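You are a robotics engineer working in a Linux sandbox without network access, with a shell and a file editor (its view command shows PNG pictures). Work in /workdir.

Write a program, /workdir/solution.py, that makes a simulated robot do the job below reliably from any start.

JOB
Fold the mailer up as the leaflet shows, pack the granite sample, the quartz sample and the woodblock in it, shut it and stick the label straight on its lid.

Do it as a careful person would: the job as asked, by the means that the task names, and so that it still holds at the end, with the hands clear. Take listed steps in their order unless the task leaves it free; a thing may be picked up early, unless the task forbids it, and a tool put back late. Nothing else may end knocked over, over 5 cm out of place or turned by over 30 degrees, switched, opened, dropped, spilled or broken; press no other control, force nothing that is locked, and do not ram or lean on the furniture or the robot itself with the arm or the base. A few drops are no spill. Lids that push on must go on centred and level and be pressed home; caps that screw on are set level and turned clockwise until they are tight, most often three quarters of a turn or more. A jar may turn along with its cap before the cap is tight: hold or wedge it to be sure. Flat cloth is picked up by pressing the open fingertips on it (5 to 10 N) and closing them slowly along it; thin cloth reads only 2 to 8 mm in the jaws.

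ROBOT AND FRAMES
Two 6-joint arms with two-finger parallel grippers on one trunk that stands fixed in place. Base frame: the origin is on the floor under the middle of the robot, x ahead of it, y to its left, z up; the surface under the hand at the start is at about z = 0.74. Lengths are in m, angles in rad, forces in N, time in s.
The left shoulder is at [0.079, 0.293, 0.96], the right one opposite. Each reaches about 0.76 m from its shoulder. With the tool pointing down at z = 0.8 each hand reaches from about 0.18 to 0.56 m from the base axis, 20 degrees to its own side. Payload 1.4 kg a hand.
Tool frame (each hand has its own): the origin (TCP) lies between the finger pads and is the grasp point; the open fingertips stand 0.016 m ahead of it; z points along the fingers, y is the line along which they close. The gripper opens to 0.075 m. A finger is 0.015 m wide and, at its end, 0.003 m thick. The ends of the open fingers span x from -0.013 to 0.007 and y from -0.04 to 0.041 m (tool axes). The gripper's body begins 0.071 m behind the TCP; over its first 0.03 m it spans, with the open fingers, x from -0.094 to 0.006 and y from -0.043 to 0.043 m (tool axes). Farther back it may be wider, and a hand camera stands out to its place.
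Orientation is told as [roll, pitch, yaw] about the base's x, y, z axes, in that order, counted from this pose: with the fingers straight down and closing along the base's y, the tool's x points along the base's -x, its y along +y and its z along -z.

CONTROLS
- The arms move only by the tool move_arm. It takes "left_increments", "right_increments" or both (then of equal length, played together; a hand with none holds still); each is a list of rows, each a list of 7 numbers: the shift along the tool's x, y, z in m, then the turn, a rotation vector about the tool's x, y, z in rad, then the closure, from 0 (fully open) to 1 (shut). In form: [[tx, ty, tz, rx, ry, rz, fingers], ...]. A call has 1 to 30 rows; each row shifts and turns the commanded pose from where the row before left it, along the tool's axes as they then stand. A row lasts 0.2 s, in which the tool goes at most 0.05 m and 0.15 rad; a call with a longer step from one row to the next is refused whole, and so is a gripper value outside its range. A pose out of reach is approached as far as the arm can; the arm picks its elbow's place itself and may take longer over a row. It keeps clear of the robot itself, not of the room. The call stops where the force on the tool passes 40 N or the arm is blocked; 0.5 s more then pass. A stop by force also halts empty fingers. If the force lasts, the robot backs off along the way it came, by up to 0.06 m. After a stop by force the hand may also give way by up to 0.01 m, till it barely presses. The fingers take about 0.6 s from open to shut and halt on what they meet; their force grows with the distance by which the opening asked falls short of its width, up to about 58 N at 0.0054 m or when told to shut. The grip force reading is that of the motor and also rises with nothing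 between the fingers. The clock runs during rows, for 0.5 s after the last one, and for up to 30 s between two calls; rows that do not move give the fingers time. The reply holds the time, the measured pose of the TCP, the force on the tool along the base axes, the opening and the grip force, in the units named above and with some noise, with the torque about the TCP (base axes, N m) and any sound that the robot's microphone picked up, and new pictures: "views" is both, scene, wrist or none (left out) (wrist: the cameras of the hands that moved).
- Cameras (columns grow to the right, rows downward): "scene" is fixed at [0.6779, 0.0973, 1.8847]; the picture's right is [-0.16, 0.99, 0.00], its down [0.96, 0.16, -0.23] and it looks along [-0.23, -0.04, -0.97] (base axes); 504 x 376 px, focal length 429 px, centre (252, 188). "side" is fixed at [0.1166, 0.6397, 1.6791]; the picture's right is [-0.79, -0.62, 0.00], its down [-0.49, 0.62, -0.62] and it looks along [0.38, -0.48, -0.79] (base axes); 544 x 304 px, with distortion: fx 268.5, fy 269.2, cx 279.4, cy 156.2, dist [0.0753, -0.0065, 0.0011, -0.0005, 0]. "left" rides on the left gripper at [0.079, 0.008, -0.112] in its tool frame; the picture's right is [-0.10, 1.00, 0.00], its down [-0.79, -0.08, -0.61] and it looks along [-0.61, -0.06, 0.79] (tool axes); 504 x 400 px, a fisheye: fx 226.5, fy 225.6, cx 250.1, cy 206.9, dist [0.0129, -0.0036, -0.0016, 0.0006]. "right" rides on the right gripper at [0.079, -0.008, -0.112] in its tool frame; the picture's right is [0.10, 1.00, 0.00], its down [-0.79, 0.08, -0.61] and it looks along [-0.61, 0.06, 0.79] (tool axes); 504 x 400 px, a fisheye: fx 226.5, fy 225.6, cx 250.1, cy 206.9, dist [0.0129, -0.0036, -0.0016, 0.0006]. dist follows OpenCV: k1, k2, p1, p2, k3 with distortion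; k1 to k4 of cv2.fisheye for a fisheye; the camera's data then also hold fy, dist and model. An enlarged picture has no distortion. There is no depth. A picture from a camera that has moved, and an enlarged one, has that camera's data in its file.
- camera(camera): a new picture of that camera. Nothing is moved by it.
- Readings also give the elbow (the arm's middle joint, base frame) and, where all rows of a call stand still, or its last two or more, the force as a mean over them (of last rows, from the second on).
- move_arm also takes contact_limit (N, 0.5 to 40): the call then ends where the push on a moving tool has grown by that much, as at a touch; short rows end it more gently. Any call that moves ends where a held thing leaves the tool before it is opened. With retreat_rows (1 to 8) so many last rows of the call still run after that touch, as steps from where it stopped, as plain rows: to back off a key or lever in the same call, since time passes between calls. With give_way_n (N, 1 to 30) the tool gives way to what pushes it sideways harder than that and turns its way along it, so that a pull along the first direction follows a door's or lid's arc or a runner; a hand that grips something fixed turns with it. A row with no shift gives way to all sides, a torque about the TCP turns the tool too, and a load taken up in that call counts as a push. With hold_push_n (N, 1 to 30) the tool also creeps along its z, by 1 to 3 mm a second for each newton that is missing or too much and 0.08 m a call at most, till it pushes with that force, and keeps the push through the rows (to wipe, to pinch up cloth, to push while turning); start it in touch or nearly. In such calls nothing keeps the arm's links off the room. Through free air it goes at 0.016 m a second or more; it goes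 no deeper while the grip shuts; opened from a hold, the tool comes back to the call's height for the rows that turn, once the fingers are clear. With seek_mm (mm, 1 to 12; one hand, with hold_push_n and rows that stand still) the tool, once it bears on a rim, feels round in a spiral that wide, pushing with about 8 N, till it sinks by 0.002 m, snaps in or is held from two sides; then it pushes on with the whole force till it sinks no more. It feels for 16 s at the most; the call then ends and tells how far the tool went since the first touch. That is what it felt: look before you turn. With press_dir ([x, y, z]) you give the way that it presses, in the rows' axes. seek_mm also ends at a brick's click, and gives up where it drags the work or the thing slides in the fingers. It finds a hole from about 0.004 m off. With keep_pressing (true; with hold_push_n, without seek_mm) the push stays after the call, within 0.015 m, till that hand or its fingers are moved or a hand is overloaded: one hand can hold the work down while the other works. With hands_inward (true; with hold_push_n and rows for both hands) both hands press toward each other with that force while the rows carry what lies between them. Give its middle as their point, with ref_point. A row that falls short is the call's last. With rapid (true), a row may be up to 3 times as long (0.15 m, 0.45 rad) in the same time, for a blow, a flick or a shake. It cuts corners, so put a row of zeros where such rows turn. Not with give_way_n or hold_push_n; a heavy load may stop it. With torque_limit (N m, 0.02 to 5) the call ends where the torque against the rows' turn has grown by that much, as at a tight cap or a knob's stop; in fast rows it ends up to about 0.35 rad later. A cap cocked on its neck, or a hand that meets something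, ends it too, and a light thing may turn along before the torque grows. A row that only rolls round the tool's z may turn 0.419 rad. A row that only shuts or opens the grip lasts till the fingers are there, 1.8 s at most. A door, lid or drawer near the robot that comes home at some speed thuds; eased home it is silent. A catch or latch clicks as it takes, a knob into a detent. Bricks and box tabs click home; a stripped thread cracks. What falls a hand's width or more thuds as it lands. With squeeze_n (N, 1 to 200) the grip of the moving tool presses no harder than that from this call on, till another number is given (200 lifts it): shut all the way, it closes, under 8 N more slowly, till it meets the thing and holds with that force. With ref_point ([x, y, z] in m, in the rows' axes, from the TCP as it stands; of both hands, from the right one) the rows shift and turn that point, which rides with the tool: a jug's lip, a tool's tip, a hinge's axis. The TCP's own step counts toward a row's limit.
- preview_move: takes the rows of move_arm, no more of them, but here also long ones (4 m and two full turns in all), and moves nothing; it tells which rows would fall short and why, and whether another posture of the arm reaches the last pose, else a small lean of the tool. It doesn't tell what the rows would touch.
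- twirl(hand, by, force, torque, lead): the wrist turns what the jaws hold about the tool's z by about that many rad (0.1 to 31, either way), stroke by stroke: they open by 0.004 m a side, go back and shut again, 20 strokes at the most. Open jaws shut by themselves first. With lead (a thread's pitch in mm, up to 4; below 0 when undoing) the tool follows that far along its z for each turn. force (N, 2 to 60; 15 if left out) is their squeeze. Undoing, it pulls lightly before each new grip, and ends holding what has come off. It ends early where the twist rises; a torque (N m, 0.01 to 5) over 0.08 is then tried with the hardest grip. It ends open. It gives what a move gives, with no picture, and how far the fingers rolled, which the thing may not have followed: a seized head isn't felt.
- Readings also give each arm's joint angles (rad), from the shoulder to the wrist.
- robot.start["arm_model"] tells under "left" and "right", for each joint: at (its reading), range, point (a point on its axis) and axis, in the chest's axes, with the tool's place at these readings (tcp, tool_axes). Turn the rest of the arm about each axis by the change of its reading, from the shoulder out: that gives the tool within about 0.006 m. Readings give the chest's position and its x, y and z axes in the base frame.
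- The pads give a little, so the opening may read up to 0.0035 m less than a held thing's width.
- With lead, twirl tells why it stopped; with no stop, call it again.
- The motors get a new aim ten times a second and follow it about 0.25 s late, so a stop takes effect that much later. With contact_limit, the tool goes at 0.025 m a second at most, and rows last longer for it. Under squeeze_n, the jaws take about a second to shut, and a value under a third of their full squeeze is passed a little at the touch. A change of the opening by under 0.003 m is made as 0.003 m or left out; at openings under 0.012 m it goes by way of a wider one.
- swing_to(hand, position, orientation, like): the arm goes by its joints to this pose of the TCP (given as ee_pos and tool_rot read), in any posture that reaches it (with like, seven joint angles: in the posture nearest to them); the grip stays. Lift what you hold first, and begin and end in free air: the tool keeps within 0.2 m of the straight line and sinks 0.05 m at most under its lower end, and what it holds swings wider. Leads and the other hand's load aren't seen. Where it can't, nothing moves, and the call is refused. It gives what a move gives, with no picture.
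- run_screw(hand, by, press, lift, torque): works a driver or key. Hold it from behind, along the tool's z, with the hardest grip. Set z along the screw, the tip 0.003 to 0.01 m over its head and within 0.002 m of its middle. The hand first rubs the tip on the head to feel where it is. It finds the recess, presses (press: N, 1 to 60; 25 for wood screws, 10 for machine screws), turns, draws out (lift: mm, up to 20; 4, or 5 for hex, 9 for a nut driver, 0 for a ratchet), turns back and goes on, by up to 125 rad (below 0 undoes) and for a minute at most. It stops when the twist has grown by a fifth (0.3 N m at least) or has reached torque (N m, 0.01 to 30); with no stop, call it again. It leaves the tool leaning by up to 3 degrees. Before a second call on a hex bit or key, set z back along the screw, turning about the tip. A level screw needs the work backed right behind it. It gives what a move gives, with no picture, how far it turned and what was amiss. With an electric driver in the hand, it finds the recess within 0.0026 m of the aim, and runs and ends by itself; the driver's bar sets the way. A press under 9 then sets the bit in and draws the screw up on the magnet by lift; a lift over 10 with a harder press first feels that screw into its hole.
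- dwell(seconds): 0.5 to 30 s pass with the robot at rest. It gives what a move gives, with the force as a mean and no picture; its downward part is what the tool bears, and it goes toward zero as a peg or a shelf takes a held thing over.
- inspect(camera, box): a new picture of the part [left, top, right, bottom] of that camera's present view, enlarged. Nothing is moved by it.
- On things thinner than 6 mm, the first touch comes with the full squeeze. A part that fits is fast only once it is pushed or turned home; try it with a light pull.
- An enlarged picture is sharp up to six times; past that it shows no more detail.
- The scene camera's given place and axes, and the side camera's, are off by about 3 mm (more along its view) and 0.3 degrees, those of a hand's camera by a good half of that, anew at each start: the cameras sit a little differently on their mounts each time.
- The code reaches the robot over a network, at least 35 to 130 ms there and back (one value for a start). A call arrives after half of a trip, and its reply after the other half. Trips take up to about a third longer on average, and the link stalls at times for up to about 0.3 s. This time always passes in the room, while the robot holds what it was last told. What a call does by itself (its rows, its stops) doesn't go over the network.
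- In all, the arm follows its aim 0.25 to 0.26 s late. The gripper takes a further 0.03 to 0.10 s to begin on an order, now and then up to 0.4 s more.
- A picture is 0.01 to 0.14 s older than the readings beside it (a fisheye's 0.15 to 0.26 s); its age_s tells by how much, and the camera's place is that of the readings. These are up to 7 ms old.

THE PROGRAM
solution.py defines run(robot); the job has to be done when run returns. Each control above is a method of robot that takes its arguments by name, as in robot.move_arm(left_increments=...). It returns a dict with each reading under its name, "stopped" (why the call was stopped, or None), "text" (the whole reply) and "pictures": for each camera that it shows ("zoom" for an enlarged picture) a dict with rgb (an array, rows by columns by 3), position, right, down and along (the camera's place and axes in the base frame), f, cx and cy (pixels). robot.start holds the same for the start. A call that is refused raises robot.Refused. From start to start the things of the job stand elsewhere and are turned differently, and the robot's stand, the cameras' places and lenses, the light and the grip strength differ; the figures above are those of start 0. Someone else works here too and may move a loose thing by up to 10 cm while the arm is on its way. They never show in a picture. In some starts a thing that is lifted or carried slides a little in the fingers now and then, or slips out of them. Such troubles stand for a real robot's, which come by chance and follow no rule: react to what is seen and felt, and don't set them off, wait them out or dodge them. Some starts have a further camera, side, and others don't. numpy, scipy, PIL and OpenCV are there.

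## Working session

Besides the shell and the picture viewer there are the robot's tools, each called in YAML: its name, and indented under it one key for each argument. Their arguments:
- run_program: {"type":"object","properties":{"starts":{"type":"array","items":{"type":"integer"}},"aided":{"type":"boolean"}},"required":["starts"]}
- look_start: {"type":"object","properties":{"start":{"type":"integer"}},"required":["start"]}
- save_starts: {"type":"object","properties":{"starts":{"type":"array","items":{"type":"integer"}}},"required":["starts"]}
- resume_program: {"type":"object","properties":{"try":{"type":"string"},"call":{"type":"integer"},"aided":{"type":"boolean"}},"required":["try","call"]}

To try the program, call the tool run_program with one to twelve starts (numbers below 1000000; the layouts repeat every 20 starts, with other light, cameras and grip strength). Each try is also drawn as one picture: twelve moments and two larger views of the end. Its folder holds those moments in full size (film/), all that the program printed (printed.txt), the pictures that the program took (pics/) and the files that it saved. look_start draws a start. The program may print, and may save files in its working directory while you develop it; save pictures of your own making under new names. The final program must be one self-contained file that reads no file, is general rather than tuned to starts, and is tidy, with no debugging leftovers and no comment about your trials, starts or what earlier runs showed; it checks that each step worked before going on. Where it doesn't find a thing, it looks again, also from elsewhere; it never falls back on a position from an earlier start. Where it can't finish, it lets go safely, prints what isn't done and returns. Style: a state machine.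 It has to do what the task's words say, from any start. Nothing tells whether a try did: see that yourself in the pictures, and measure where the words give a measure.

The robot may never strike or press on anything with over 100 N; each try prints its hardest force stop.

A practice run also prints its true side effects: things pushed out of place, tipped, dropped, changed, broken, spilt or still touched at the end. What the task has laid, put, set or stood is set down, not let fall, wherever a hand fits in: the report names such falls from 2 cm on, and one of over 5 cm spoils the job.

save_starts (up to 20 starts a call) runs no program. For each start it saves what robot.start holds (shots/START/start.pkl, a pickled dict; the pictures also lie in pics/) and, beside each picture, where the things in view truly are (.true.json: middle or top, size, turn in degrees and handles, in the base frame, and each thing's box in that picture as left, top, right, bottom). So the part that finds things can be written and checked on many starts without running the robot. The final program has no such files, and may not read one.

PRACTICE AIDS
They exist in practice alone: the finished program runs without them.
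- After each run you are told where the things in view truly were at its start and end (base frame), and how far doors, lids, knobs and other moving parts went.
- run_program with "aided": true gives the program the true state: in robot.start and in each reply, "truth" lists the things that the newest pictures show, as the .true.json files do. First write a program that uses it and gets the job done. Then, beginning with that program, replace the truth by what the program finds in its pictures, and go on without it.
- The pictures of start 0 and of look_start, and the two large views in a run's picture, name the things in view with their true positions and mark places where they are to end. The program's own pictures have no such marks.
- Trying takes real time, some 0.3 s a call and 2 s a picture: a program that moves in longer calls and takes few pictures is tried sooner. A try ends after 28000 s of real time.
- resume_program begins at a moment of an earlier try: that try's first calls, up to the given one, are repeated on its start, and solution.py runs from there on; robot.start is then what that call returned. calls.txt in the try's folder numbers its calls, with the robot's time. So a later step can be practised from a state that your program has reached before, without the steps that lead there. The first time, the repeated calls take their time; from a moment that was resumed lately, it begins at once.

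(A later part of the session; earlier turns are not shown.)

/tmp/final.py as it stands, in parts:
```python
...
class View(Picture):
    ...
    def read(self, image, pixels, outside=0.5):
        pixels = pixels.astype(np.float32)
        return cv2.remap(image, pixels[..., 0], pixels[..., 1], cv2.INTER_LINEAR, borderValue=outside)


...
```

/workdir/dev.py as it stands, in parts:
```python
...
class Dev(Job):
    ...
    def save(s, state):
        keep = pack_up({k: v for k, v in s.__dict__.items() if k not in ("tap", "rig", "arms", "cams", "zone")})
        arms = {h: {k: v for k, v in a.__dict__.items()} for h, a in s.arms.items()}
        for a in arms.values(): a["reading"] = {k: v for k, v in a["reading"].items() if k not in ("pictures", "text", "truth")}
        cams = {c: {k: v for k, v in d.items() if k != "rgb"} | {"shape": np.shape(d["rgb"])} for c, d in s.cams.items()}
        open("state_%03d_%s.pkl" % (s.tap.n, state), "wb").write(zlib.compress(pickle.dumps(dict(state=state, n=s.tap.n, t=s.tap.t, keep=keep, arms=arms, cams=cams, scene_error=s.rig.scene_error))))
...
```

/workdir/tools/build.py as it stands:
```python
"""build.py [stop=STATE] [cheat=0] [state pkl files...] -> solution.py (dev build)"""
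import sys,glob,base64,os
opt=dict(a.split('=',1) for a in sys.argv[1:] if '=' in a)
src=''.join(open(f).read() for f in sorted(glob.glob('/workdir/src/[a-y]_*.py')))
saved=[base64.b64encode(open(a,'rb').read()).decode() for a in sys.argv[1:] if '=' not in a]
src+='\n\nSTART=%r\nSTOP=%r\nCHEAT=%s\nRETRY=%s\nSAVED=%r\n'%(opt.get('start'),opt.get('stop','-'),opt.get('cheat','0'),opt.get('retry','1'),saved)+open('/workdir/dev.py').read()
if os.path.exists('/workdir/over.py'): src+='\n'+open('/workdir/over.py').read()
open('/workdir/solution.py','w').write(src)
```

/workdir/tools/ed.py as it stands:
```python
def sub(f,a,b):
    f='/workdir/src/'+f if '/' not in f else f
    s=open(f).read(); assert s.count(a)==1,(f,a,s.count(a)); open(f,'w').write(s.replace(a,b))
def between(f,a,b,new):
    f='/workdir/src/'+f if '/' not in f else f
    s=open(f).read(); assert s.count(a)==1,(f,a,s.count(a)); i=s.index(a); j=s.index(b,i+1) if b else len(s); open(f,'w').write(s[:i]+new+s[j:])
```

```bash
cd /workdir && python3 - <<'EOF'
exec(open('/workdir/tools/ed.py').read())
sub('./dev.py','if k not in ("tap", "rig", "arms", "cams", "zone")','if k not in ("tap", "rig", "arms", "cams", "zone", "mishaps")')
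EOF
python3 tools/build.py; grep -n "self\.[a-z_]* *=\|self\.[a-z_]*, .* = " src/l_run.py; diff <(cd old/src_ctx21a; cat [a-y]_*.py) <(cd src; cat [a-y]_*.py) | head -150
```

```text
21:        self.mishaps = Trouble, robot.Refused, ArithmeticError, ValueError, cv2.error
26:            self.attempt = failures.pop(state, 0)
43:        self.in_work = self.doubtful = ()
57:                self.doubtful = self.in_work
145,167d144
<     def rays(self, pixels):
<         n = (np.asarray(pixels, float).reshape(-1, 2) - self.centre) / self.f
<         k = self.dist
<         if self.model == "fisheye":
<             d = np.maximum(np.hypot(n[:, 0], n[:, 1]), 1e-9)
<             t = d.copy()
<             for _ in range(8):
<                 t2 = t * t
<                 t = d / (1 + t2 * (k[0] + t2 * (k[1] + t2 * (k[2] + t2 * k[3]))))
<             c = np.c_[n * (np.sin(t) / d)[:, None], np.cos(t)]
<         else:
<             n = cv2.undistortPoints(n[:, None], np.eye(3), k)[:, 0]
<             c = np.c_[n, np.ones(len(n))]
<         return c @ self.axes
< 
<     def on_level(self, pixels, z):
<         r = self.rays(pixels)
<         return self.position + r * ((z - self.position[2]) / r[:, 2])[:, None]
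< 
<     def sample(self, points, image=None):
<         uv = self.project(points).astype(np.float32)
<         return cv2.remap(self.rgb if image is None else image, uv[..., 0], uv[..., 1], cv2.INTER_LINEAR)
< 
1409c1386
<             return min(left[0], right[0], 0.5 * (apart - 0.03), 0.3 * (span - 0.08)) + 0.2 * (left[0] + right[0])
---
>             return min(left[0], right[0], 0.5 * (apart - 0.045), 0.3 * (span - 0.08)) + 0.2 * (left[0] + right[0])
1413a1391,1405
>     def hover_both(self, grips):
>         """Takes the hands over the starts of their paths, in step and on arcs that keep them apart."""
>         ways = {}
>         for hand, (path, pose) in grips.items():
>             at = self.arms[hand].aim["at"]
>             height = max(at[2], TABLE + 0.1)
>             ways[hand] = dict(at=np.r_[at[:2], height]), dict(at=np.r_[path[0][:2], height], gap=0.0, pad=0, tool=pose)
>         rising, going = (max(len(self.arms[hand].steps([way[k]])) for hand, way in ways.items()) for k in (0, 1))
>         for hand, (up, over) in ways.items():
>             aims = self.arms[hand].steps([dict(up, rows=rising), dict(over, rows=going)])
>             shares = np.r_[np.zeros(rising - 1), np.linspace(0, 1, len(aims) - rising + 1)]
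>             bows = np.sin(math.pi * shares) * min(0.03, 0.004 * going) * SIDE[hand]
>             ways[hand] = [dict(aim, at=aim["at"] + bow * EY) for aim, bow in zip(aims, bows)]
>         self.rig.go(ways, rest=2)
> 
1422,1427c1414,1415
<         grips, ways = self.stroke_grips(poses), {}
<         for hand, (path, pose) in grips.items():
<             at = self.arms[hand].aim["at"]
<             height = max(at[2], TABLE + 0.1)
<             ways[hand] = [dict(at=np.r_[at[:2], height]), dict(at=np.r_[path[0][:2], height], gap=0.0, pad=0, tool=pose)]
<         self.rig.go(ways, rest=2)
---
>         grips = self.stroke_grips(poses)
>         self.hover_both(grips)
2120c2108
<             lid = np.interp(angle, (start, 40, 105), (leaning, 0, -27))
---
>             lid = np.interp(angle, (start, 35, 105), (leaning, -10, -27))
2410a2399,2405
> PARTS = {
>     "fold the mailer up": ("survey", "calibrate", "plan", "clear", "to_middle", "start_front", "front_wall", "ears", "straighten",
>                            "sides", "to_last_place", "nudge_front", "back_wall", "first_side", "second_side"),
>     "pack the samples": ("pack",),
>     "shut the lid": ("wings", "tuck", "shut"),
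>     "stick the label on straight": ("take_label", "lay_label", "rub", "check"),
> }
2417a2413,2416
>     def __init__(self, robot):
>         super().__init__(robot)
>         self.mishaps = Trouble, robot.Refused, ArithmeticError, ValueError, cv2.error
> 
2424c2423
<             except Trouble as trouble:
---
>             except self.mishaps as trouble:
2434c2433
<         print(f"Not done: the job stops at the step {state}.")
---
>         print("Not done:", "; ".join(itertools.dropwhile(lambda part: state not in PARTS[part], PARTS)))
2458c2457
<             except Trouble as trouble:
---
>             except self.mishaps as trouble:
```

run_program:
  starts: [221,224,225,226,227,228,230,231,233,235,236,239]

```text
start 221: the program ran to its end; ended at 1037 s after 455 calls; force stops 0; side effects: none; picture: runs/069_start221/film.png
truly, at the start (base frame, m): mailer middle [0.349, 0.118, 0.741], turned -74.0 degrees; granite sample middle [0.378, 0.472, 0.749], turned 8.0 degrees; mailer inside top [0.353, 0.119, 0.743], turned -74.0 degrees; quartz sample middle [0.514, 0.456, 0.749], turned 43.0 degrees; woodblock middle [0.255, -0.219, 0.749], turned 59.0 degrees; label middle [0.393, -0.308, 0.815], turned -99.0 degrees; mailer right front ear middle [0.298, -0.028, 0.741], turned to -0.0 degrees (shut 90.0, open 0.0); mailer front wall middle [0.262, 0.093, 0.741], turned to 0.0 degrees (shut 90.0, open 0.0); mailer right outer wall middle [0.386, -0.012, 0.741], turned to -0.0 degrees (shut 90.0, open 0.0); mailer right wall top middle [0.395, -0.046, 0.741], turned to 0.0 degrees (shut 90.0, open 0.0); mailer right inner wall middle [0.405, -0.079, 0.741], turned to 0.0 degrees (shut 90.0, open 0.0); mailer left outer wall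 middle [0.312, 0.248, 0.741], turned to -0.0 degrees (shut 90.0, open 0.0); mailer left wall top middle [0.302, 0.281, 0.741], turned to 0.0 degrees (shut 90.0, open 0.0); mailer left back ear middle [0.4, 0.264, 0.741], turned to 0.0 degrees (shut 90.0, open 0.0); mailer left front ear middle [0.229, 0.215, 0.741], turned to -0.0 degrees (shut 90.0, open 0.0); mailer left inner wall middle [0.293, 0.314, 0.741], turned to 0.0 degrees (shut 90.0, open 0.0)
truly, at the end (base frame, m): mailer middle [0.376, 0.057, 0.741], turned -93.0 degrees; granite sample middle [0.377, 0.057, 0.752], turned -94.0 degrees; mailer inside top [0.38, 0.057, 0.743], turned -93.0 degrees; quartz sample middle [0.38, 0.109, 0.752], turned 91.0 degrees; woodblock middle [0.378, 0.004, 0.752], turned 84.0 degrees; label middle [0.378, 0.027, 0.804], turned -93.0 degrees; label feeder middle [0.435, -0.315, 0.777], turned -99.0 degrees; mailer left front ear middle [0.347, 0.158, 0.772], turned to 89.5 degrees (shut 90.0, open 0.0); mailer left wall top middle [0.38, 0.157, 0.805], turned to 81.5 degrees (shut 90.0, open 0.0); mailer left outer wall middle [0.381, 0.16, 0.773], turned to 89.6 degrees (shut 90.0, open 0.0); mailer left inner wall middle [0.38, 0.153, 0.775], turned to 97.8 degrees (shut 90.0, open 0.0); mailer left lid wing middle [0.38, 0.148, 0.779], turned to 92.5 degrees (shut 90.0, open 0.0); mailer left back ear middle [0.412, 0.155, 0.771], turned to 89.5 degrees (shut 90.0, open 0.0); mailer front wall middle [0.317, 0.06, 0.773], turned to 89.2 degrees (shut 90.0, open 0.0)
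truly, parts that move: mailer right front ear turns from 90 (shut) to 0 (open) degrees: -0 at the start, -27.9 to 154.7 on the way, 89.5 at the end; mailer front wall turns from 90 (shut) to 0 (open) degrees: 0 at the start, 0 to 146.9 on the way, 89.2 at the end; mailer right outer wall turns from 90 (shut) to 0 (open) degrees: -0 at the start, -4.5 to 90.5 on the way, 89.6 at the end; mailer right wall top turns from 90 (shut) to 0 (open) degrees: 0 at the start, 0 to 99.9 on the way, 81.7 at the end; mailer right inner wall turns from 90 (shut) to 0 (open) degrees: 0 at the start, -1.6 to 111.2 on the way, 97.6 at the end; mailer left outer wall turns from 90 (shut) to 0 (open) degrees: -0 at the start, -0 to 90.4 on the way, 89.6 at the end; mailer left wall top turns from 90 (shut) to 0 (open) degrees: 0 at the start, -0.1 to 99.8 on the way, 81.5 at the end; mailer left back ear turns from 90 (shut) to 0 (open) degrees: 0 at the start, 0 to 159.5 on the way, 89.5 at the end
sides: the left side does not come up
shut: the fingertip has slid off the tuck flap
shut: the fingertip has slid off the tuck flap

start 224: the program ran to its end; ended at 964 s after 435 calls; force stops 0; side effects: none; picture: runs/069_start224/film.png
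truly, at the start (base frame, m): mailer middle [0.474, -0.094, 0.741], turned 31.0 degrees; granite sample middle [0.406, 0.335, 0.749], turned 153.0 degrees; mailer inside top [0.472, -0.091, 0.743], turned 31.0 degrees; quartz sample middle [0.504, 0.324, 0.749], turned -141.0 degrees; woodblock middle [0.451, -0.375, 0.749], turned 160.0 degrees; label middle [0.636, -0.391, 0.815], turned -65.0 degrees; mailer left outer wall middle [0.358, -0.164, 0.741], turned to -0.0 degrees (shut 90.0, open 0.0); mailer left wall top middle [0.329, -0.182, 0.741], turned to -0.0 degrees (shut 90.0, open 0.0); mailer tuck flap middle [0.337, 0.132, 0.741], turned to -0.0 degrees (shut 90.0, open 0.0); mailer lid middle [0.381, 0.059, 0.741], turned to -0.0 degrees (shut 90.0, open 0.0); mailer left inner wall middle [0.299, -0.2, 0.741], turned to -0.0 degrees (shut 90.0, open 0.0); mailer left front ear middle [0.412, -0.236, 0.741], turned to -0.0 degrees (shut 90.0, open 0.0); mailer left lid wing middle [0.282, 0.0, 0.741], turned to 0.0 degrees (shut 90.0, open 0.0); mailer left back ear middle [0.32, -0.083, 0.741], turned to 0.0 degrees (shut 90.0, open 0.0); mailer back wall middle [0.427, -0.017, 0.741], turned to -0.0 degrees (shut 90.0, open 0.0); mailer front wall middle [0.521, -0.171, 0.741], turned to 0.0 degrees (shut 90.0, open 0.0)
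truly, at the end (base frame, m): mailer middle [0.39, 0.005, 0.741], turned -91.0 degrees; granite sample middle [0.393, 0.005, 0.752], turned 89.0 degrees; mailer inside top [0.394, 0.005, 0.743], turned -91.0 degrees; quartz sample middle [0.398, 0.057, 0.752], turned -87.0 degrees; woodblock middle [0.394, -0.047, 0.752], turned 86.0 degrees; label middle [0.396, -0.023, 0.804], turned -91.0 degrees; mailer left front ear middle [0.358, 0.106, 0.772], turned to 89.5 degrees (shut 90.0, open 0.0); mailer left wall top middle [0.391, 0.105, 0.805], turned to 81.5 degrees (shut 90.0, open 0.0); mailer right wall top middle [0.388, -0.095, 0.805], turned to 83.7 degrees (shut 90.0, open 0.0); mailer right front ear middle [0.355, -0.094, 0.772], turned to 89.5 degrees (shut 90.0, open 0.0); mailer left outer wall middle [0.391, 0.109, 0.773], turned to 89.6 degrees (shut 90.0, open 0.0); mailer left inner wall middle [0.391, 0.102, 0.775], turned to 97.7 degrees (shut 90.0, open 0.0); mailer right outer wall middle [0.388, -0.098, 0.773], turned to 89.6 degrees (shut 90.0, open 0.0); mailer left lid wing middle [0.392, 0.096, 0.779], turned to 93.7 degrees (shut 90.0, open 0.0); mailer right inner wall middle [0.388, -0.091, 0.774], turned to 95.6 degrees (shut 90.0, open 0.0); mailer right lid wing middle [0.389, -0.086, 0.779], turned to 92.9 degrees (shut 90.0, open 0.0)
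truly, parts that move: mailer left outer wall turns from 90 (shut) to 0 (open) degrees: -0 at the start, -0.1 to 90.4 on the way, 89.6 at the end; mailer left wall top turns from 90 (shut) to 0 (open) degrees: -0 at the start, -0 to 99.7 on the way, 81.5 at the end; mailer tuck flap turns from 90 (shut) to 0 (open) degrees: -0 at the start, -0.5 to 127.4 on the way, 88.1 at the end; mailer lid turns from 90 (shut) to 0 (open) degrees: -0 at the start, -13 to 91.5 on the way, 91.5 at the end; mailer left inner wall turns from 90 (shut) to 0 (open) degrees: -0 at the start, -0.5 to 111.2 on the way, 97.7 at the end; mailer left front ear turns from 90 (shut) to 0 (open) degrees: -0 at the start, -7.2 to 152.3 on the way, 89.5 at the end; mailer left lid wing turns from 90 (shut) to 0 (open) degrees: 0 at the start, -0.3 to 157.7 on the way, 93.7 at the end; mailer left back ear turns from 90 (shut) to 0 (open) degrees: 0 at the start, 0 to 163 on the way, 89.5 at the end
pack: a move was stopped on its way

start 225: the program ran to its end; ended at 968 s after 412 calls; force stops 0; side effects: none; picture: runs/069_start225/film.png
truly, at the start (base frame, m): mailer middle [0.36, 0.131, 0.741], turned -118.0 degrees; granite sample middle [0.37, 0.403, 0.749], turned 160.0 degrees; mailer inside top [0.364, 0.129, 0.743], turned -118.0 degrees; quartz sample middle [0.504, 0.367, 0.749], turned -61.0 degrees; woodblock middle [0.355, -0.211, 0.749], turned 49.0 degrees; label middle [0.621, -0.227, 0.815], turned -105.0 degrees; mailer left front ear middle [0.34, 0.284, 0.741], turned to -0.0 degrees (shut 90.0, open 0.0); mailer front wall middle [0.28, 0.173, 0.741], turned to -0.0 degrees (shut 90.0, open 0.0); mailer right inner wall middle [0.265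, -0.05, 0.741], turned to 0.0 degrees (shut 90.0, open 0.0); mailer right wall top middle [0.281, -0.019, 0.741], turned to 0.0 degrees (shut 90.0, open 0.0); mailer left outer wall middle [0.423, 0.251, 0.741], turned to 0.0 degrees (shut 90.0, open 0.0); mailer right outer wall middle [0.297, 0.012, 0.741], turned to 0.0 degrees (shut 90.0, open 0.0); mailer left wall top middle [0.439, 0.282, 0.741], turned to 0.0 degrees (shut 90.0, open 0.0); mailer left inner wall middle [0.455, 0.312, 0.741], turned to 0.0 degrees (shut 90.0, open 0.0); mailer right back ear middle [0.381, -0.022, 0.741], turned to 0.0 degrees (shut 90.0, open 0.0); mailer right front ear middle [0.223, 0.061, 0.741], turned to -0.0 degrees (shut 90.0, open 0.0)
truly, at the end (base frame, m): mailer middle [0.389, 0.051, 0.741], turned -92.0 degrees; granite sample middle [0.392, 0.049, 0.752], turned 88.0 degrees; mailer inside top [0.393, 0.051, 0.743], turned -92.0 degrees; quartz sample middle [0.398, 0.102, 0.752], turned -89.0 degrees; woodblock middle [0.387, -0.001, 0.752], turned 84.0 degrees; label middle [0.387, 0.027, 0.804], turned -92.0 degrees; mailer left front ear middle [0.359, 0.152, 0.772], turned to 89.5 degrees (shut 90.0, open 0.0); mailer left wall top middle [0.392, 0.151, 0.805], turned to 82.1 degrees (shut 90.0, open 0.0); mailer left outer wall middle [0.392, 0.154, 0.773], turned to 89.6 degrees (shut 90.0, open 0.0); mailer left inner wall middle [0.392, 0.147, 0.774], turned to 97.2 degrees (shut 90.0, open 0.0); mailer left lid wing middle [0.392, 0.142, 0.779], turned to 93.3 degrees (shut 90.0, open 0.0); mailer left back ear middle [0.424, 0.15, 0.771], turned to 89.5 degrees (shut 90.0, open 0.0)
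truly, parts that move: mailer left front ear turns from 90 (shut) to 0 (open) degrees: -0 at the start, -22.2 to 158.2 on the way, 89.5 at the end; mailer front wall turns from 90 (shut) to 0 (open) degrees: -0 at the start, -0 to 144.4 on the way, 89.3 at the end; mailer right inner wall turns from 90 (shut) to 0 (open) degrees: 0 at the start, -0.3 to 100.2 on the way, 96.7 at the end; mailer right wall top turns from 90 (shut) to 0 (open) degrees: 0 at the start, 0 to 99.2 on the way, 82.8 at the end; mailer left outer wall turns from 90 (shut) to 0 (open) degrees: 0 at the start, 0 to 90.6 on the way, 89.6 at the end; mailer right outer wall turns from 90 (shut) to 0 (open) degrees: 0 at the start, -3.2 to 90.4 on the way, 89.6 at the end; mailer left wall top turns from 90 (shut) to 0 (open) degrees: 0 at the start, 0 to 99.6 on the way, 82.1 at the end; mailer left inner wall turns from 90 (shut) to 0 (open) degrees: 0 at the start, -1.6 to 109.9 on the way, 97.2 at the end
shut: the fingertip has slid off the tuck flap
shut: the fingertip has slid off the tuck flap

start 226: the program ran to its end; ended at 1307 s after 541 calls; force stops 0; side effects: none; picture: runs/069_start226/film.png
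truly, at the start (base frame, m): mailer middle [0.49, -0.028, 0.741], turned 14.0 degrees; granite sample middle [0.292, 0.241, 0.749], turned 68.0 degrees; mailer inside top [0.489, -0.024, 0.743], turned 14.0 degrees; quartz sample middle [0.397, 0.41, 0.749], turned 116.0 degrees; woodblock middle [0.269, -0.184, 0.749], turned 28.0 degrees; label middle [0.44, -0.254, 0.815], turned -98.0 degrees; mailer left lid wing middle [0.334, 0.118, 0.741], turned to 0.0 degrees (shut 90.0, open 0.0); mailer left back ear middle [0.346, 0.027, 0.741], turned to 0.0 degrees (shut 90.0, open 0.0); mailer left inner wall middle [0.292, -0.078, 0.741], turned to 0.0 degrees (shut 90.0, open 0.0); mailer left wall top middle [0.325, -0.07, 0.741], turned to 0.0 degrees (shut 90.0, open 0.0); mailer left outer wall middle [0.359, -0.061, 0.741], turned to -0.0 degrees (shut 90.0, open 0.0); mailer left front ear middle [0.389, -0.146, 0.741], turned to -0.0 degrees (shut 90.0, open 0.0); mailer lid middle [0.446, 0.146, 0.741], turned to -0.0 degrees (shut 90.0, open 0.0); mailer tuck flap middle [0.425, 0.229, 0.741], turned to -0.0 degrees (shut 90.0, open 0.0); mailer back wall middle [0.468, 0.06, 0.741], turned to -0.0 degrees (shut 90.0, open 0.0); label feeder middle [0.483, -0.26, 0.777], turned -98.0 degrees
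truly, at the end (base frame, m): mailer middle [0.393, 0.058, 0.741], turned -92.0 degrees; granite sample middle [0.395, 0.109, 0.752], turned 92.0 degrees; mailer inside top [0.397, 0.058, 0.743], turned -92.0 degrees; quartz sample middle [0.396, 0.058, 0.752], turned 88.0 degrees; woodblock middle [0.394, 0.005, 0.752], turned -94.0 degrees; label middle [0.395, 0.035, 0.804], turned -92.0 degrees; mailer left front ear middle [0.363, 0.16, 0.772], turned to 89.5 degrees (shut 90.0, open 0.0); label feeder middle [0.483, -0.26, 0.777], turned -98.0 degrees; mailer left wall top middle [0.396, 0.159, 0.805], turned to 81.6 degrees (shut 90.0, open 0.0); mailer left outer wall middle [0.396, 0.162, 0.773], turned to 89.6 degrees (shut 90.0, open 0.0); mailer left inner wall middle [0.396, 0.155, 0.775], turned to 97.7 degrees (shut 90.0, open 0.0); mailer left lid wing middle [0.396, 0.149, 0.779], turned to 93.4 degrees (shut 90.0, open 0.0); mailer left back ear middle [0.428, 0.157, 0.771], turned to 89.5 degrees (shut 90.0, open 0.0)
truly, parts that move: mailer left lid wing turns from 90 (shut) to 0 (open) degrees: 0 at the start, 0 to 157.4 on the way, 93.4 at the end; mailer left back ear turns from 90 (shut) to 0 (open) degrees: 0 at the start, 0 to 163.3 on the way, 89.5 at the end; mailer left inner wall turns from 90 (shut) to 0 (open) degrees: 0 at the start, -1.6 to 109.7 on the way, 97.7 at the end; mailer left wall top turns from 90 (shut) to 0 (open) degrees: 0 at the start, 0 to 99.6 on the way, 81.6 at the end; mailer left outer wall turns from 90 (shut) to 0 (open) degrees: -0 at the start, -0 to 90.4 on the way, 89.6 at the end; mailer left front ear turns from 90 (shut) to 0 (open) degrees: -0 at the start, -21 to 158.8 on the way, 89.5 at the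 end; mailer lid turns from 90 (shut) to 0 (open) degrees: -0 at the start, -12 to 91.5 on the way, 91.1 at the end; mailer tuck flap turns from 90 (shut) to 0 (open) degrees: -0 at the start, -1 to 135.9 on the way, 88.5 at the end

start 227: the program ran to its end; ended at 961 s after 429 calls; force stops 0; side effects: none; picture: runs/069_start227/film.png
truly, at the start (base frame, m): mailer middle [0.469, 0.162, 0.741], turned -138.0 degrees; granite sample middle [0.524, 0.361, 0.749], turned 75.0 degrees; mailer inside top [0.471, 0.159, 0.743], turned -138.0 degrees; quartz sample middle [0.349, 0.425, 0.749], turned -122.0 degrees; woodblock middle [0.387, -0.16, 0.749], turned 75.0 degrees; label middle [0.479, -0.271, 0.815], turned -88.0 degrees; mailer front wall middle [0.408, 0.229, 0.741], turned to 0.0 degrees (shut 90.0, open 0.0); mailer right inner wall middle [0.318, 0.024, 0.741], turned to 0.0 degrees (shut 90.0, open 0.0); mailer right wall top middle [0.343, 0.047, 0.741], turned to 0.0 degrees (shut 90.0, open 0.0); mailer right outer wall middle [0.369, 0.071, 0.741], turned to -0.0 degrees (shut 90.0, open 0.0); mailer left front ear middle [0.502, 0.313, 0.741], turned to -0.0 degrees (shut 90.0, open 0.0); mailer right front ear middle [0.315, 0.143, 0.741], turned to -0.0 degrees (shut 90.0, open 0.0); mailer right back ear middle [0.436, 0.011, 0.741], turned to 0.0 degrees (shut 90.0, open 0.0); mailer left outer wall middle [0.568, 0.253, 0.741], turned to -0.0 degrees (shut 90.0, open 0.0); mailer left wall top middle [0.594, 0.277, 0.741], turned to 0.0 degrees (shut 90.0, open 0.0); mailer right lid wing middle [0.505, -0.049, 0.741], turned to 0.0 degrees (shut 90.0, open 0.0)
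truly, at the end (base frame, m): mailer middle [0.382, 0.065, 0.741], turned -92.0 degrees; granite sample middle [0.383, 0.064, 0.752], turned 88.0 degrees; mailer inside top [0.386, 0.064, 0.743], turned -92.0 degrees; quartz sample middle [0.385, 0.117, 0.752], turned -88.0 degrees; woodblock middle [0.386, 0.012, 0.752], turned 84.0 degrees; label middle [0.383, 0.039, 0.804], turned -91.0 degrees; mailer left front ear middle [0.351, 0.166, 0.772], turned to 89.5 degrees (shut 90.0, open 0.0); mailer left wall top middle [0.385, 0.165, 0.805], turned to 84.3 degrees (shut 90.0, open 0.0); mailer left outer wall middle [0.385, 0.168, 0.773], turned to 89.6 degrees (shut 90.0, open 0.0); mailer left inner wall middle [0.384, 0.161, 0.774], turned to 95.0 degrees (shut 90.0, open 0.0); mailer left lid wing middle [0.385, 0.155, 0.779], turned to 93.1 degrees (shut 90.0, open 0.0); mailer left back ear middle [0.417, 0.164, 0.771], turned to 89.5 degrees (shut 90.0, open 0.0); label feeder middle [0.522, -0.269, 0.777], turned -88.0 degrees; mailer front wall middle [0.322, 0.066, 0.773], turned to 89.2 degrees (shut 90.0, open 0.0); mailer tuck flap middle [0.325, 0.066, 0.772], turned to 88.6 degrees (shut 90.0, open 0.0)
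truly, parts that move: mailer front wall turns from 90 (shut) to 0 (open) degrees: 0 at the start, -0.1 to 141.5 on the way, 89.2 at the end; mailer right inner wall turns from 90 (shut) to 0 (open) degrees: 0 at the start, -0.3 to 107 on the way, 97.4 at the end; mailer right wall top turns from 90 (shut) to 0 (open) degrees: 0 at the start, 0 to 99.4 on the way, 82.1 at the end; mailer right outer wall turns from 90 (shut) to 0 (open) degrees: -0 at the start, -4.1 to 90.4 on the way, 89.6 at the end; mailer left front ear turns from 90 (shut) to 0 (open) degrees: -0 at the start, -13.8 to 157.2 on the way, 89.5 at the end; mailer right front ear turns from 90 (shut) to 0 (open) degrees: -0 at the start, -15.3 to 158.5 on the way, 89.5 at the end; mailer right back ear turns from 90 (shut) to 0 (open) degrees: 0 at the start, 0 to 163.7 on the way, 89.5 at the end; mailer left outer wall turns from 90 (shut) to 0 (open) degrees: -0 at the start, -0 to 90.4 on the way, 89.6 at the end

start 228: the program ran to its end; ended at 978 s after 420 calls; force stops 1, the hardest at 40 N; side effects: none; picture: runs/069_start228/film.png
truly, at the start (base frame, m): mailer middle [0.34, 0.088, 0.741], turned -82.0 degrees; granite sample middle [0.36, 0.367, 0.749], turned 77.0 degrees; mailer inside top [0.344, 0.089, 0.743], turned -82.0 degrees; quartz sample middle [0.473, 0.328, 0.749], turned -34.0 degrees; woodblock middle [0.359, -0.371, 0.749], turned 57.0 degrees; label middle [0.478, -0.317, 0.815], turned -82.0 degrees; mailer right inner wall middle [0.368, -0.114, 0.741], turned to 0.0 degrees (shut 90.0, open 0.0); mailer right wall top middle [0.363, -0.08, 0.741], turned to 0.0 degrees (shut 90.0, open 0.0); mailer left back ear middle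 [0.41, 0.226, 0.741], turned to 0.0 degrees (shut 90.0, open 0.0); mailer left outer wall middle [0.321, 0.222, 0.741], turned to -0.0 degrees (shut 90.0, open 0.0); mailer left wall top middle [0.316, 0.256, 0.741], turned to 0.0 degrees (shut 90.0, open 0.0); mailer right front ear middle [0.269, -0.049, 0.741], turned to -0.0 degrees (shut 90.0, open 0.0); mailer right outer wall middle [0.359, -0.046, 0.741], turned to -0.0 degrees (shut 90.0, open 0.0); mailer left inner wall middle [0.311, 0.29, 0.741], turned to 0.0 degrees (shut 90.0, open 0.0); mailer left lid wing middle [0.502, 0.227, 0.741], turned to 0.0 degrees (shut 90.0, open 0.0); mailer left front ear middle [0.234, 0.201, 0.741], turned to -0.0 degrees (shut 90.0, open 0.0)
truly, at the end (base frame, m): mailer middle [0.379, 0.071, 0.741], turned -93.0 degrees; granite sample middle [0.385, 0.123, 0.752], turned 91.0 degrees; mailer inside top [0.383, 0.071, 0.743], turned -93.0 degrees; quartz sample middle [0.386, 0.071, 0.752], turned -92.0 degrees; woodblock middle [0.381, 0.015, 0.752], turned 84.0 degrees; label middle [0.382, 0.046, 0.804], turned -93.0 degrees; mailer left front ear middle [0.35, 0.173, 0.772], turned to 89.5 degrees (shut 90.0, open 0.0); mailer left wall top middle [0.384, 0.171, 0.805], turned to 84.0 degrees (shut 90.0, open 0.0); mailer left outer wall middle [0.384, 0.175, 0.773], turned to 89.6 degrees (shut 90.0, open 0.0); mailer left inner wall middle [0.383, 0.168, 0.774], turned to 95.3 degrees (shut 90.0, open 0.0); mailer left lid wing middle [0.384, 0.161, 0.779], turned to 94.3 degrees (shut 90.0, open 0.0); label feeder middle [0.521, -0.31, 0.777], turned -82.0 degrees; mailer left back ear middle [0.416, 0.17, 0.771], turned to 89.5 degrees (shut 90.0,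 open 0.0); mailer front wall middle [0.32, 0.074, 0.773], turned to 89.2 degrees (shut 90.0, open 0.0); mailer tuck flap middle [0.323, 0.074, 0.772], turned to 88.5 degrees (shut 90.0, open 0.0); mailer lid middle [0.379, 0.071, 0.802], turned to 91.1 degrees (shut 90.0, open 0.0)
truly, parts that move: mailer right inner wall turns from 90 (shut) to 0 (open) degrees: 0 at the start, -0.1 to 110.6 on the way, 96.7 at the end; mailer right wall top turns from 90 (shut) to 0 (open) degrees: 0 at the start, 0 to 99 on the way, 82.6 at the end; mailer left back ear turns from 90 (shut) to 0 (open) degrees: 0 at the start, 0 to 160.9 on the way, 89.5 at the end; mailer left outer wall turns from 90 (shut) to 0 (open) degrees: -0 at the start, -0 to 90 on the way, 89.6 at the end; mailer left wall top turns from 90 (shut) to 0 (open) degrees: 0 at the start, 0 to 98.4 on the way, 84 at the end; mailer right front ear turns from 90 (shut) to 0 (open) degrees: -0 at the start, -28.1 to 154.8 on the way, 89.5 at the end; mailer right outer wall turns from 90 (shut) to 0 (open) degrees: -0 at the start, -2.4 to 90 on the way, 89.6 at the end; mailer left inner wall turns from 90 (shut) to 0 (open) degrees: 0 at the start, -0.5 to 110.5 on the way, 95.3 at the end
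clear: the sample no longer lies where it was
front_wall: a move was stopped on its way

start 230: the program ran to its end; ended at 489 s after 245 calls; force stops 0; side effects: none; picture: runs/069_start230/film.png
truly, at the start (base frame, m): mailer middle [0.453, 0.157, 0.741], turned 49.0 degrees; granite sample middle [0.602, 0.427, 0.749], turned -116.0 degrees; mailer inside top [0.45, 0.16, 0.743], turned 49.0 degrees; quartz sample middle [0.326, 0.418, 0.749], turned -109.0 degrees; woodblock middle [0.386, -0.279, 0.749], turned 125.0 degrees; label middle [0.546, -0.13, 0.815], turned -98.0 degrees; mailer lid middle [0.318, 0.275, 0.741], turned to -0.0 degrees (shut 90.0, open 0.0); mailer tuck flap middle [0.253, 0.331, 0.741], turned to -0.0 degrees (shut 90.0, open 0.0); mailer left lid wing middle [0.241, 0.189, 0.741], turned to 0.0 degrees (shut 90.0, open 0.0); mailer left inner wall middle [0.318, 0.003, 0.741], turned to 0.0 degrees (shut 90.0, open 0.0); mailer back wall middle [0.384, 0.217, 0.741], turned to -0.0 degrees (shut 90.0, open 0.0); mailer left wall top middle [0.341, 0.029, 0.741], turned to 0.0 degrees (shut 90.0, open 0.0); mailer right lid wing middle [0.393, 0.363, 0.741], turned to 0.0 degrees (shut 90.0, open 0.0); mailer left back ear middle [0.302, 0.121, 0.741], turned to 0.0 degrees (shut 90.0, open 0.0); mailer left outer wall middle [0.364, 0.056, 0.741], turned to -0.0 degrees (shut 90.0, open 0.0); mailer right back ear middle [0.469, 0.311, 0.741], turned to 0.0 degrees (shut 90.0, open 0.0)
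truly, at the end (base frame, m): mailer middle [0.361, 0.129, 0.741], turned -98.0 degrees; granite sample middle [0.595, 0.452, 0.749], turned -116.0 degrees; mailer inside top [0.365, 0.128, 0.743], turned -98.0 degrees; quartz sample middle [0.351, 0.5, 0.749], turned -110.0 degrees; woodblock middle [0.386, -0.279, 0.749], turned 125.0 degrees; label middle [0.546, -0.13, 0.815], turned -98.0 degrees; mailer left inner wall middle [0.39, 0.331, 0.742], turned to -0.0 degrees (shut 90.0, open 0.0); mailer left front ear middle [0.337, 0.237, 0.776], turned to 82.3 degrees (shut 90.0, open 0.0); mailer left wall top middle [0.385, 0.297, 0.742], turned to 0.3 degrees (shut 90.0, open 0.0); mailer left outer wall middle [0.38, 0.263, 0.742], turned to 0.0 degrees (shut 90.0, open 0.0); mailer front wall middle [0.296, 0.138, 0.772], turned to 78.3 degrees (shut 90.0, open 0.0); mailer left back ear middle [0.464, 0.218, 0.768], turned to 84.6 degrees (shut 90.0, open 0.0); mailer right inner wall middle [0.333, -0.065, 0.765], turned to -0.0 degrees (shut 90.0, open 0.0)
truly, parts that move: mailer lid turns from 90 (shut) to 0 (open) degrees: -0 at the start, -0.1 to 0.1 on the way, -0 at the end; mailer tuck flap turns from 90 (shut) to 0 (open) degrees: -0 at the start, -0 to 0.5 on the way, 0.5 at the end; mailer left lid wing turns from 90 (shut) to 0 (open) degrees: 0 at the start, 0 to 1.3 on the way, 1.3 at the end; mailer left inner wall turns from 90 (shut) to 0 (open) degrees: 0 at the start, 0 to 0 on the way, -0 at the end; mailer back wall turns from 90 (shut) to 0 (open) degrees: -0 at the start, -0.1 to 0.1 on the way, 0 at the end; mailer left wall top turns from 90 (shut) to 0 (open) degrees: 0 at the start, -0.1 to 0.9 on the way, 0.3 at the end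; mailer right lid wing turns from 90 (shut) to 0 (open) degrees: 0 at the start, 0 to 0.6 on the way, 0.6 at the end; mailer left back ear turns from 90 (shut) to 0 (open) degrees: 0 at the start, 0 to 162.7 on the way, 84.6 at the end
sides: the right outer panel is folded by 1 degrees only
sides: the right outer panel is folded by 0 degrees only
sides: the right outer panel is folded by 0 degrees only
sides: the right outer panel is folded by 0 degrees only
Not done: fold the mailer up; pack the samples; shut the lid; stick the label on straight

start 231: the program ran to its end; ended at 943 s after 395 calls; force stops 1, the hardest at 40 N; side effects: none; picture: runs/069_start231/film.png
truly, at the start (base frame, m): mailer middle [0.448, 0.02, 0.741], turned -151.0 degrees; granite sample middle [0.585, 0.385, 0.749], turned 67.0 degrees; mailer inside top [0.45, 0.016, 0.743], turned -151.0 degrees; quartz sample middle [0.432, 0.405, 0.749], turned -141.0 degrees; woodblock middle [0.369, -0.315, 0.749], turned 72.0 degrees; label middle [0.478, -0.414, 0.815], turned -81.0 degrees; mailer right inner wall middle [0.269, -0.079, 0.741], turned to 0.0 degrees (shut 90.0, open 0.0); mailer right back ear middle [0.38, -0.119, 0.741], turned to 0.0 degrees (shut 90.0, open 0.0); mailer right wall top middle [0.299, -0.062, 0.741], turned to -0.0 degrees (shut 90.0, open 0.0); mailer right outer wall middle [0.33, -0.045, 0.741], turned to -0.0 degrees (shut 90.0, open 0.0); mailer front wall middle [0.405, 0.099, 0.741], turned to 0.0 degrees (shut 90.0, open 0.0); mailer right lid wing middle [0.434, -0.194, 0.741], turned to 0.0 degrees (shut 90.0, open 0.0); mailer right front ear middle [0.294, 0.037, 0.741], turned to -0.0 degrees (shut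 90.0, open 0.0); mailer left front ear middle [0.516, 0.159, 0.741], turned to -0.0 degrees (shut 90.0, open 0.0); mailer back wall middle [0.492, -0.06, 0.741], turned to -0.0 degrees (shut 90.0, open 0.0); mailer lid middle [0.534, -0.138, 0.741], turned to -0.0 degrees (shut 90.0, open 0.0)
truly, at the end (base frame, m): mailer middle [0.396, 0.04, 0.741], turned -90.0 degrees; granite sample middle [0.398, 0.09, 0.752], turned 93.0 degrees; mailer inside top [0.4, 0.039, 0.743], turned -90.0 degrees; quartz sample middle [0.4, 0.038, 0.752], turned -90.0 degrees; woodblock middle [0.404, -0.015, 0.752], turned 88.0 degrees; label middle [0.396, 0.014, 0.804], turned -90.0 degrees; label feeder middle [0.52, -0.408, 0.777], turned -81.0 degrees; mailer left front ear middle [0.364, 0.14, 0.772], turned to 89.5 degrees (shut 90.0, open 0.0); mailer left wall top middle [0.397, 0.14, 0.805], turned to 83.7 degrees (shut 90.0, open 0.0); mailer left outer wall middle [0.397, 0.143, 0.773], turned to 89.6 degrees (shut 90.0, open 0.0); mailer left inner wall middle [0.397, 0.136, 0.774], turned to 95.6 degrees (shut 90.0, open 0.0); mailer left lid wing middle [0.397, 0.13, 0.779], turned to 93.1 degrees (shut 90.0, open 0.0); mailer left back ear middle [0.429, 0.139, 0.771], turned to 89.5 degrees (shut 90.0, open 0.0)
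truly, parts that move: mailer right inner wall turns from 90 (shut) to 0 (open) degrees: 0 at the start, -0.4 to 111 on the way, 99.9 at the end; mailer right back ear turns from 90 (shut) to 0 (open) degrees: 0 at the start, 0 to 163.2 on the way, 89.5 at the end; mailer right wall top turns from 90 (shut) to 0 (open) degrees: -0 at the start, -0 to 92.7 on the way, 79.4 at the end; mailer right outer wall turns from 90 (shut) to 0 (open) degrees: -0 at the start, -2.3 to 90 on the way, 89.7 at the end; mailer front wall turns from 90 (shut) to 0 (open) degrees: 0 at the start, 0 to 142.6 on the way, 89.2 at the end; mailer right lid wing turns from 90 (shut) to 0 (open) degrees: 0 at the start, 0 to 159.1 on the way, 94.6 at the end; mailer right front ear turns from 90 (shut) to 0 (open) degrees: -0 at the start, -17.7 to 153.8 on the way, 89.5 at the end; mailer left front ear turns from 90 (shut) to 0 (open) degrees: -0 at the start, -17.3 to 157.3 on the way, 89.5 at the end

start 233: the program ran to its end; ended at 1027 s after 475 calls; force stops 0; side effects: none; picture: runs/069_start233/film.png
truly, at the start (base frame, m): mailer middle [0.451, 0.333, 0.741], turned 157.0 degrees; granite sample middle [0.544, 0.53, 0.749], turned -96.0 degrees; mailer inside top [0.45, 0.33, 0.743], turned 157.0 degrees; quartz sample middle [0.65, 0.425, 0.749], turned 12.0 degrees; woodblock middle [0.44, -0.259, 0.749], turned -174.0 degrees; label middle [0.656, -0.085, 0.815], turned -107.0 degrees; mailer right back ear middle [0.301, 0.3, 0.741], turned to 0.0 degrees (shut 90.0, open 0.0); mailer right lid wing middle [0.276, 0.211, 0.741], turned to 0.0 degrees (shut 90.0, open 0.0); mailer right wall top middle [0.295, 0.399, 0.741], turned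 to -0.0 degrees (shut 90.0, open 0.0); mailer right outer wall middle [0.327, 0.385, 0.741], turned to -0.0 degrees (shut 90.0, open 0.0); mailer right inner wall middle [0.263, 0.412, 0.741], turned to -0.0 degrees (shut 90.0, open 0.0); mailer back wall middle [0.416, 0.25, 0.741], turned to -0.0 degrees (shut 90.0, open 0.0); mailer lid middle [0.382, 0.168, 0.741], turned to -0.0 degrees (shut 90.0, open 0.0); mailer right front ear middle [0.369, 0.464, 0.741], turned to -0.0 degrees (shut 90.0, open 0.0); mailer tuck flap middle [0.349, 0.089, 0.741], turned to -0.0 degrees (shut 90.0, open 0.0); mailer front wall middle [0.486, 0.416, 0.741], turned to 0.0 degrees (shut 90.0, open 0.0)
truly, at the end (base frame, m): mailer middle [0.392, 0.095, 0.741], turned -90.0 degrees; granite sample middle [0.393, 0.147, 0.752], turned -87.0 degrees; mailer inside top [0.396, 0.095, 0.743], turned -90.0 degrees; quartz sample middle [0.393, 0.095, 0.752], turned -91.0 degrees; woodblock middle [0.387, 0.041, 0.752], turned -94.0 degrees; label middle [0.395, 0.071, 0.804], turned -90.0 degrees; mailer left front ear middle [0.358, 0.195, 0.772], turned to 89.5 degrees (shut 90.0, open 0.0); mailer left wall top middle [0.391, 0.195, 0.805], turned to 82.7 degrees (shut 90.0, open 0.0); mailer left outer wall middle [0.391, 0.199, 0.773], turned to 89.6 degrees (shut 90.0, open 0.0); mailer left inner wall middle [0.391, 0.192, 0.774], turned to 96.6 degrees (shut 90.0, open 0.0); mailer left lid wing middle [0.392, 0.186, 0.779], turned to 93.8 degrees (shut 90.0, open 0.0); mailer left back ear middle [0.424, 0.195, 0.771], turned to 89.5 degrees (shut 90.0, open 0.0); mailer front wall middle [0.332, 0.095, 0.773], turned to 89.6 degrees (shut 90.0, open 0.0); mailer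 tuck flap middle [0.335, 0.095, 0.772], turned to 88.1 degrees (shut 90.0, open 0.0); mailer lid middle [0.392, 0.095, 0.802], turned to 91.5 degrees (shut 90.0, open 0.0)
truly, parts that move: mailer right back ear turns from 90 (shut) to 0 (open) degrees: 0 at the start, 0 to 162.6 on the way, 89.5 at the end; mailer right lid wing turns from 90 (shut) to 0 (open) degrees: 0 at the start, 0 to 156.1 on the way, 92.6 at the end; mailer right wall top turns from 90 (shut) to 0 (open) degrees: -0 at the start, -0 to 98 on the way, 81.4 at the end; mailer right outer wall turns from 90 (shut) to 0 (open) degrees: -0 at the start, -4.5 to 90 on the way, 89.6 at the end; mailer right inner wall turns from 90 (shut) to 0 (open) degrees: -0 at the start, -0.3 to 109.8 on the way, 97.9 at the end; mailer back wall turns from 90 (shut) to 0 (open) degrees: -0 at the start, -0.1 to 91.2 on the way, 90.8 at the end; mailer lid turns from 90 (shut) to 0 (open) degrees: -0 at the start, -14.9 to 91.5 on the way, 91.5 at the end; mailer right front ear turns from 90 (shut) to 0 (open) degrees: -0 at the start, -17.5 to 154.5 on the way, 89.5 at the end
nudge_front: a move was stopped on its way
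pack: a move was stopped on its way
pack: a move was stopped on its way

start 235: the program ran to its end; ended at 933 s after 412 calls; force stops 0; side effects: none; picture: runs/069_start235/film.png
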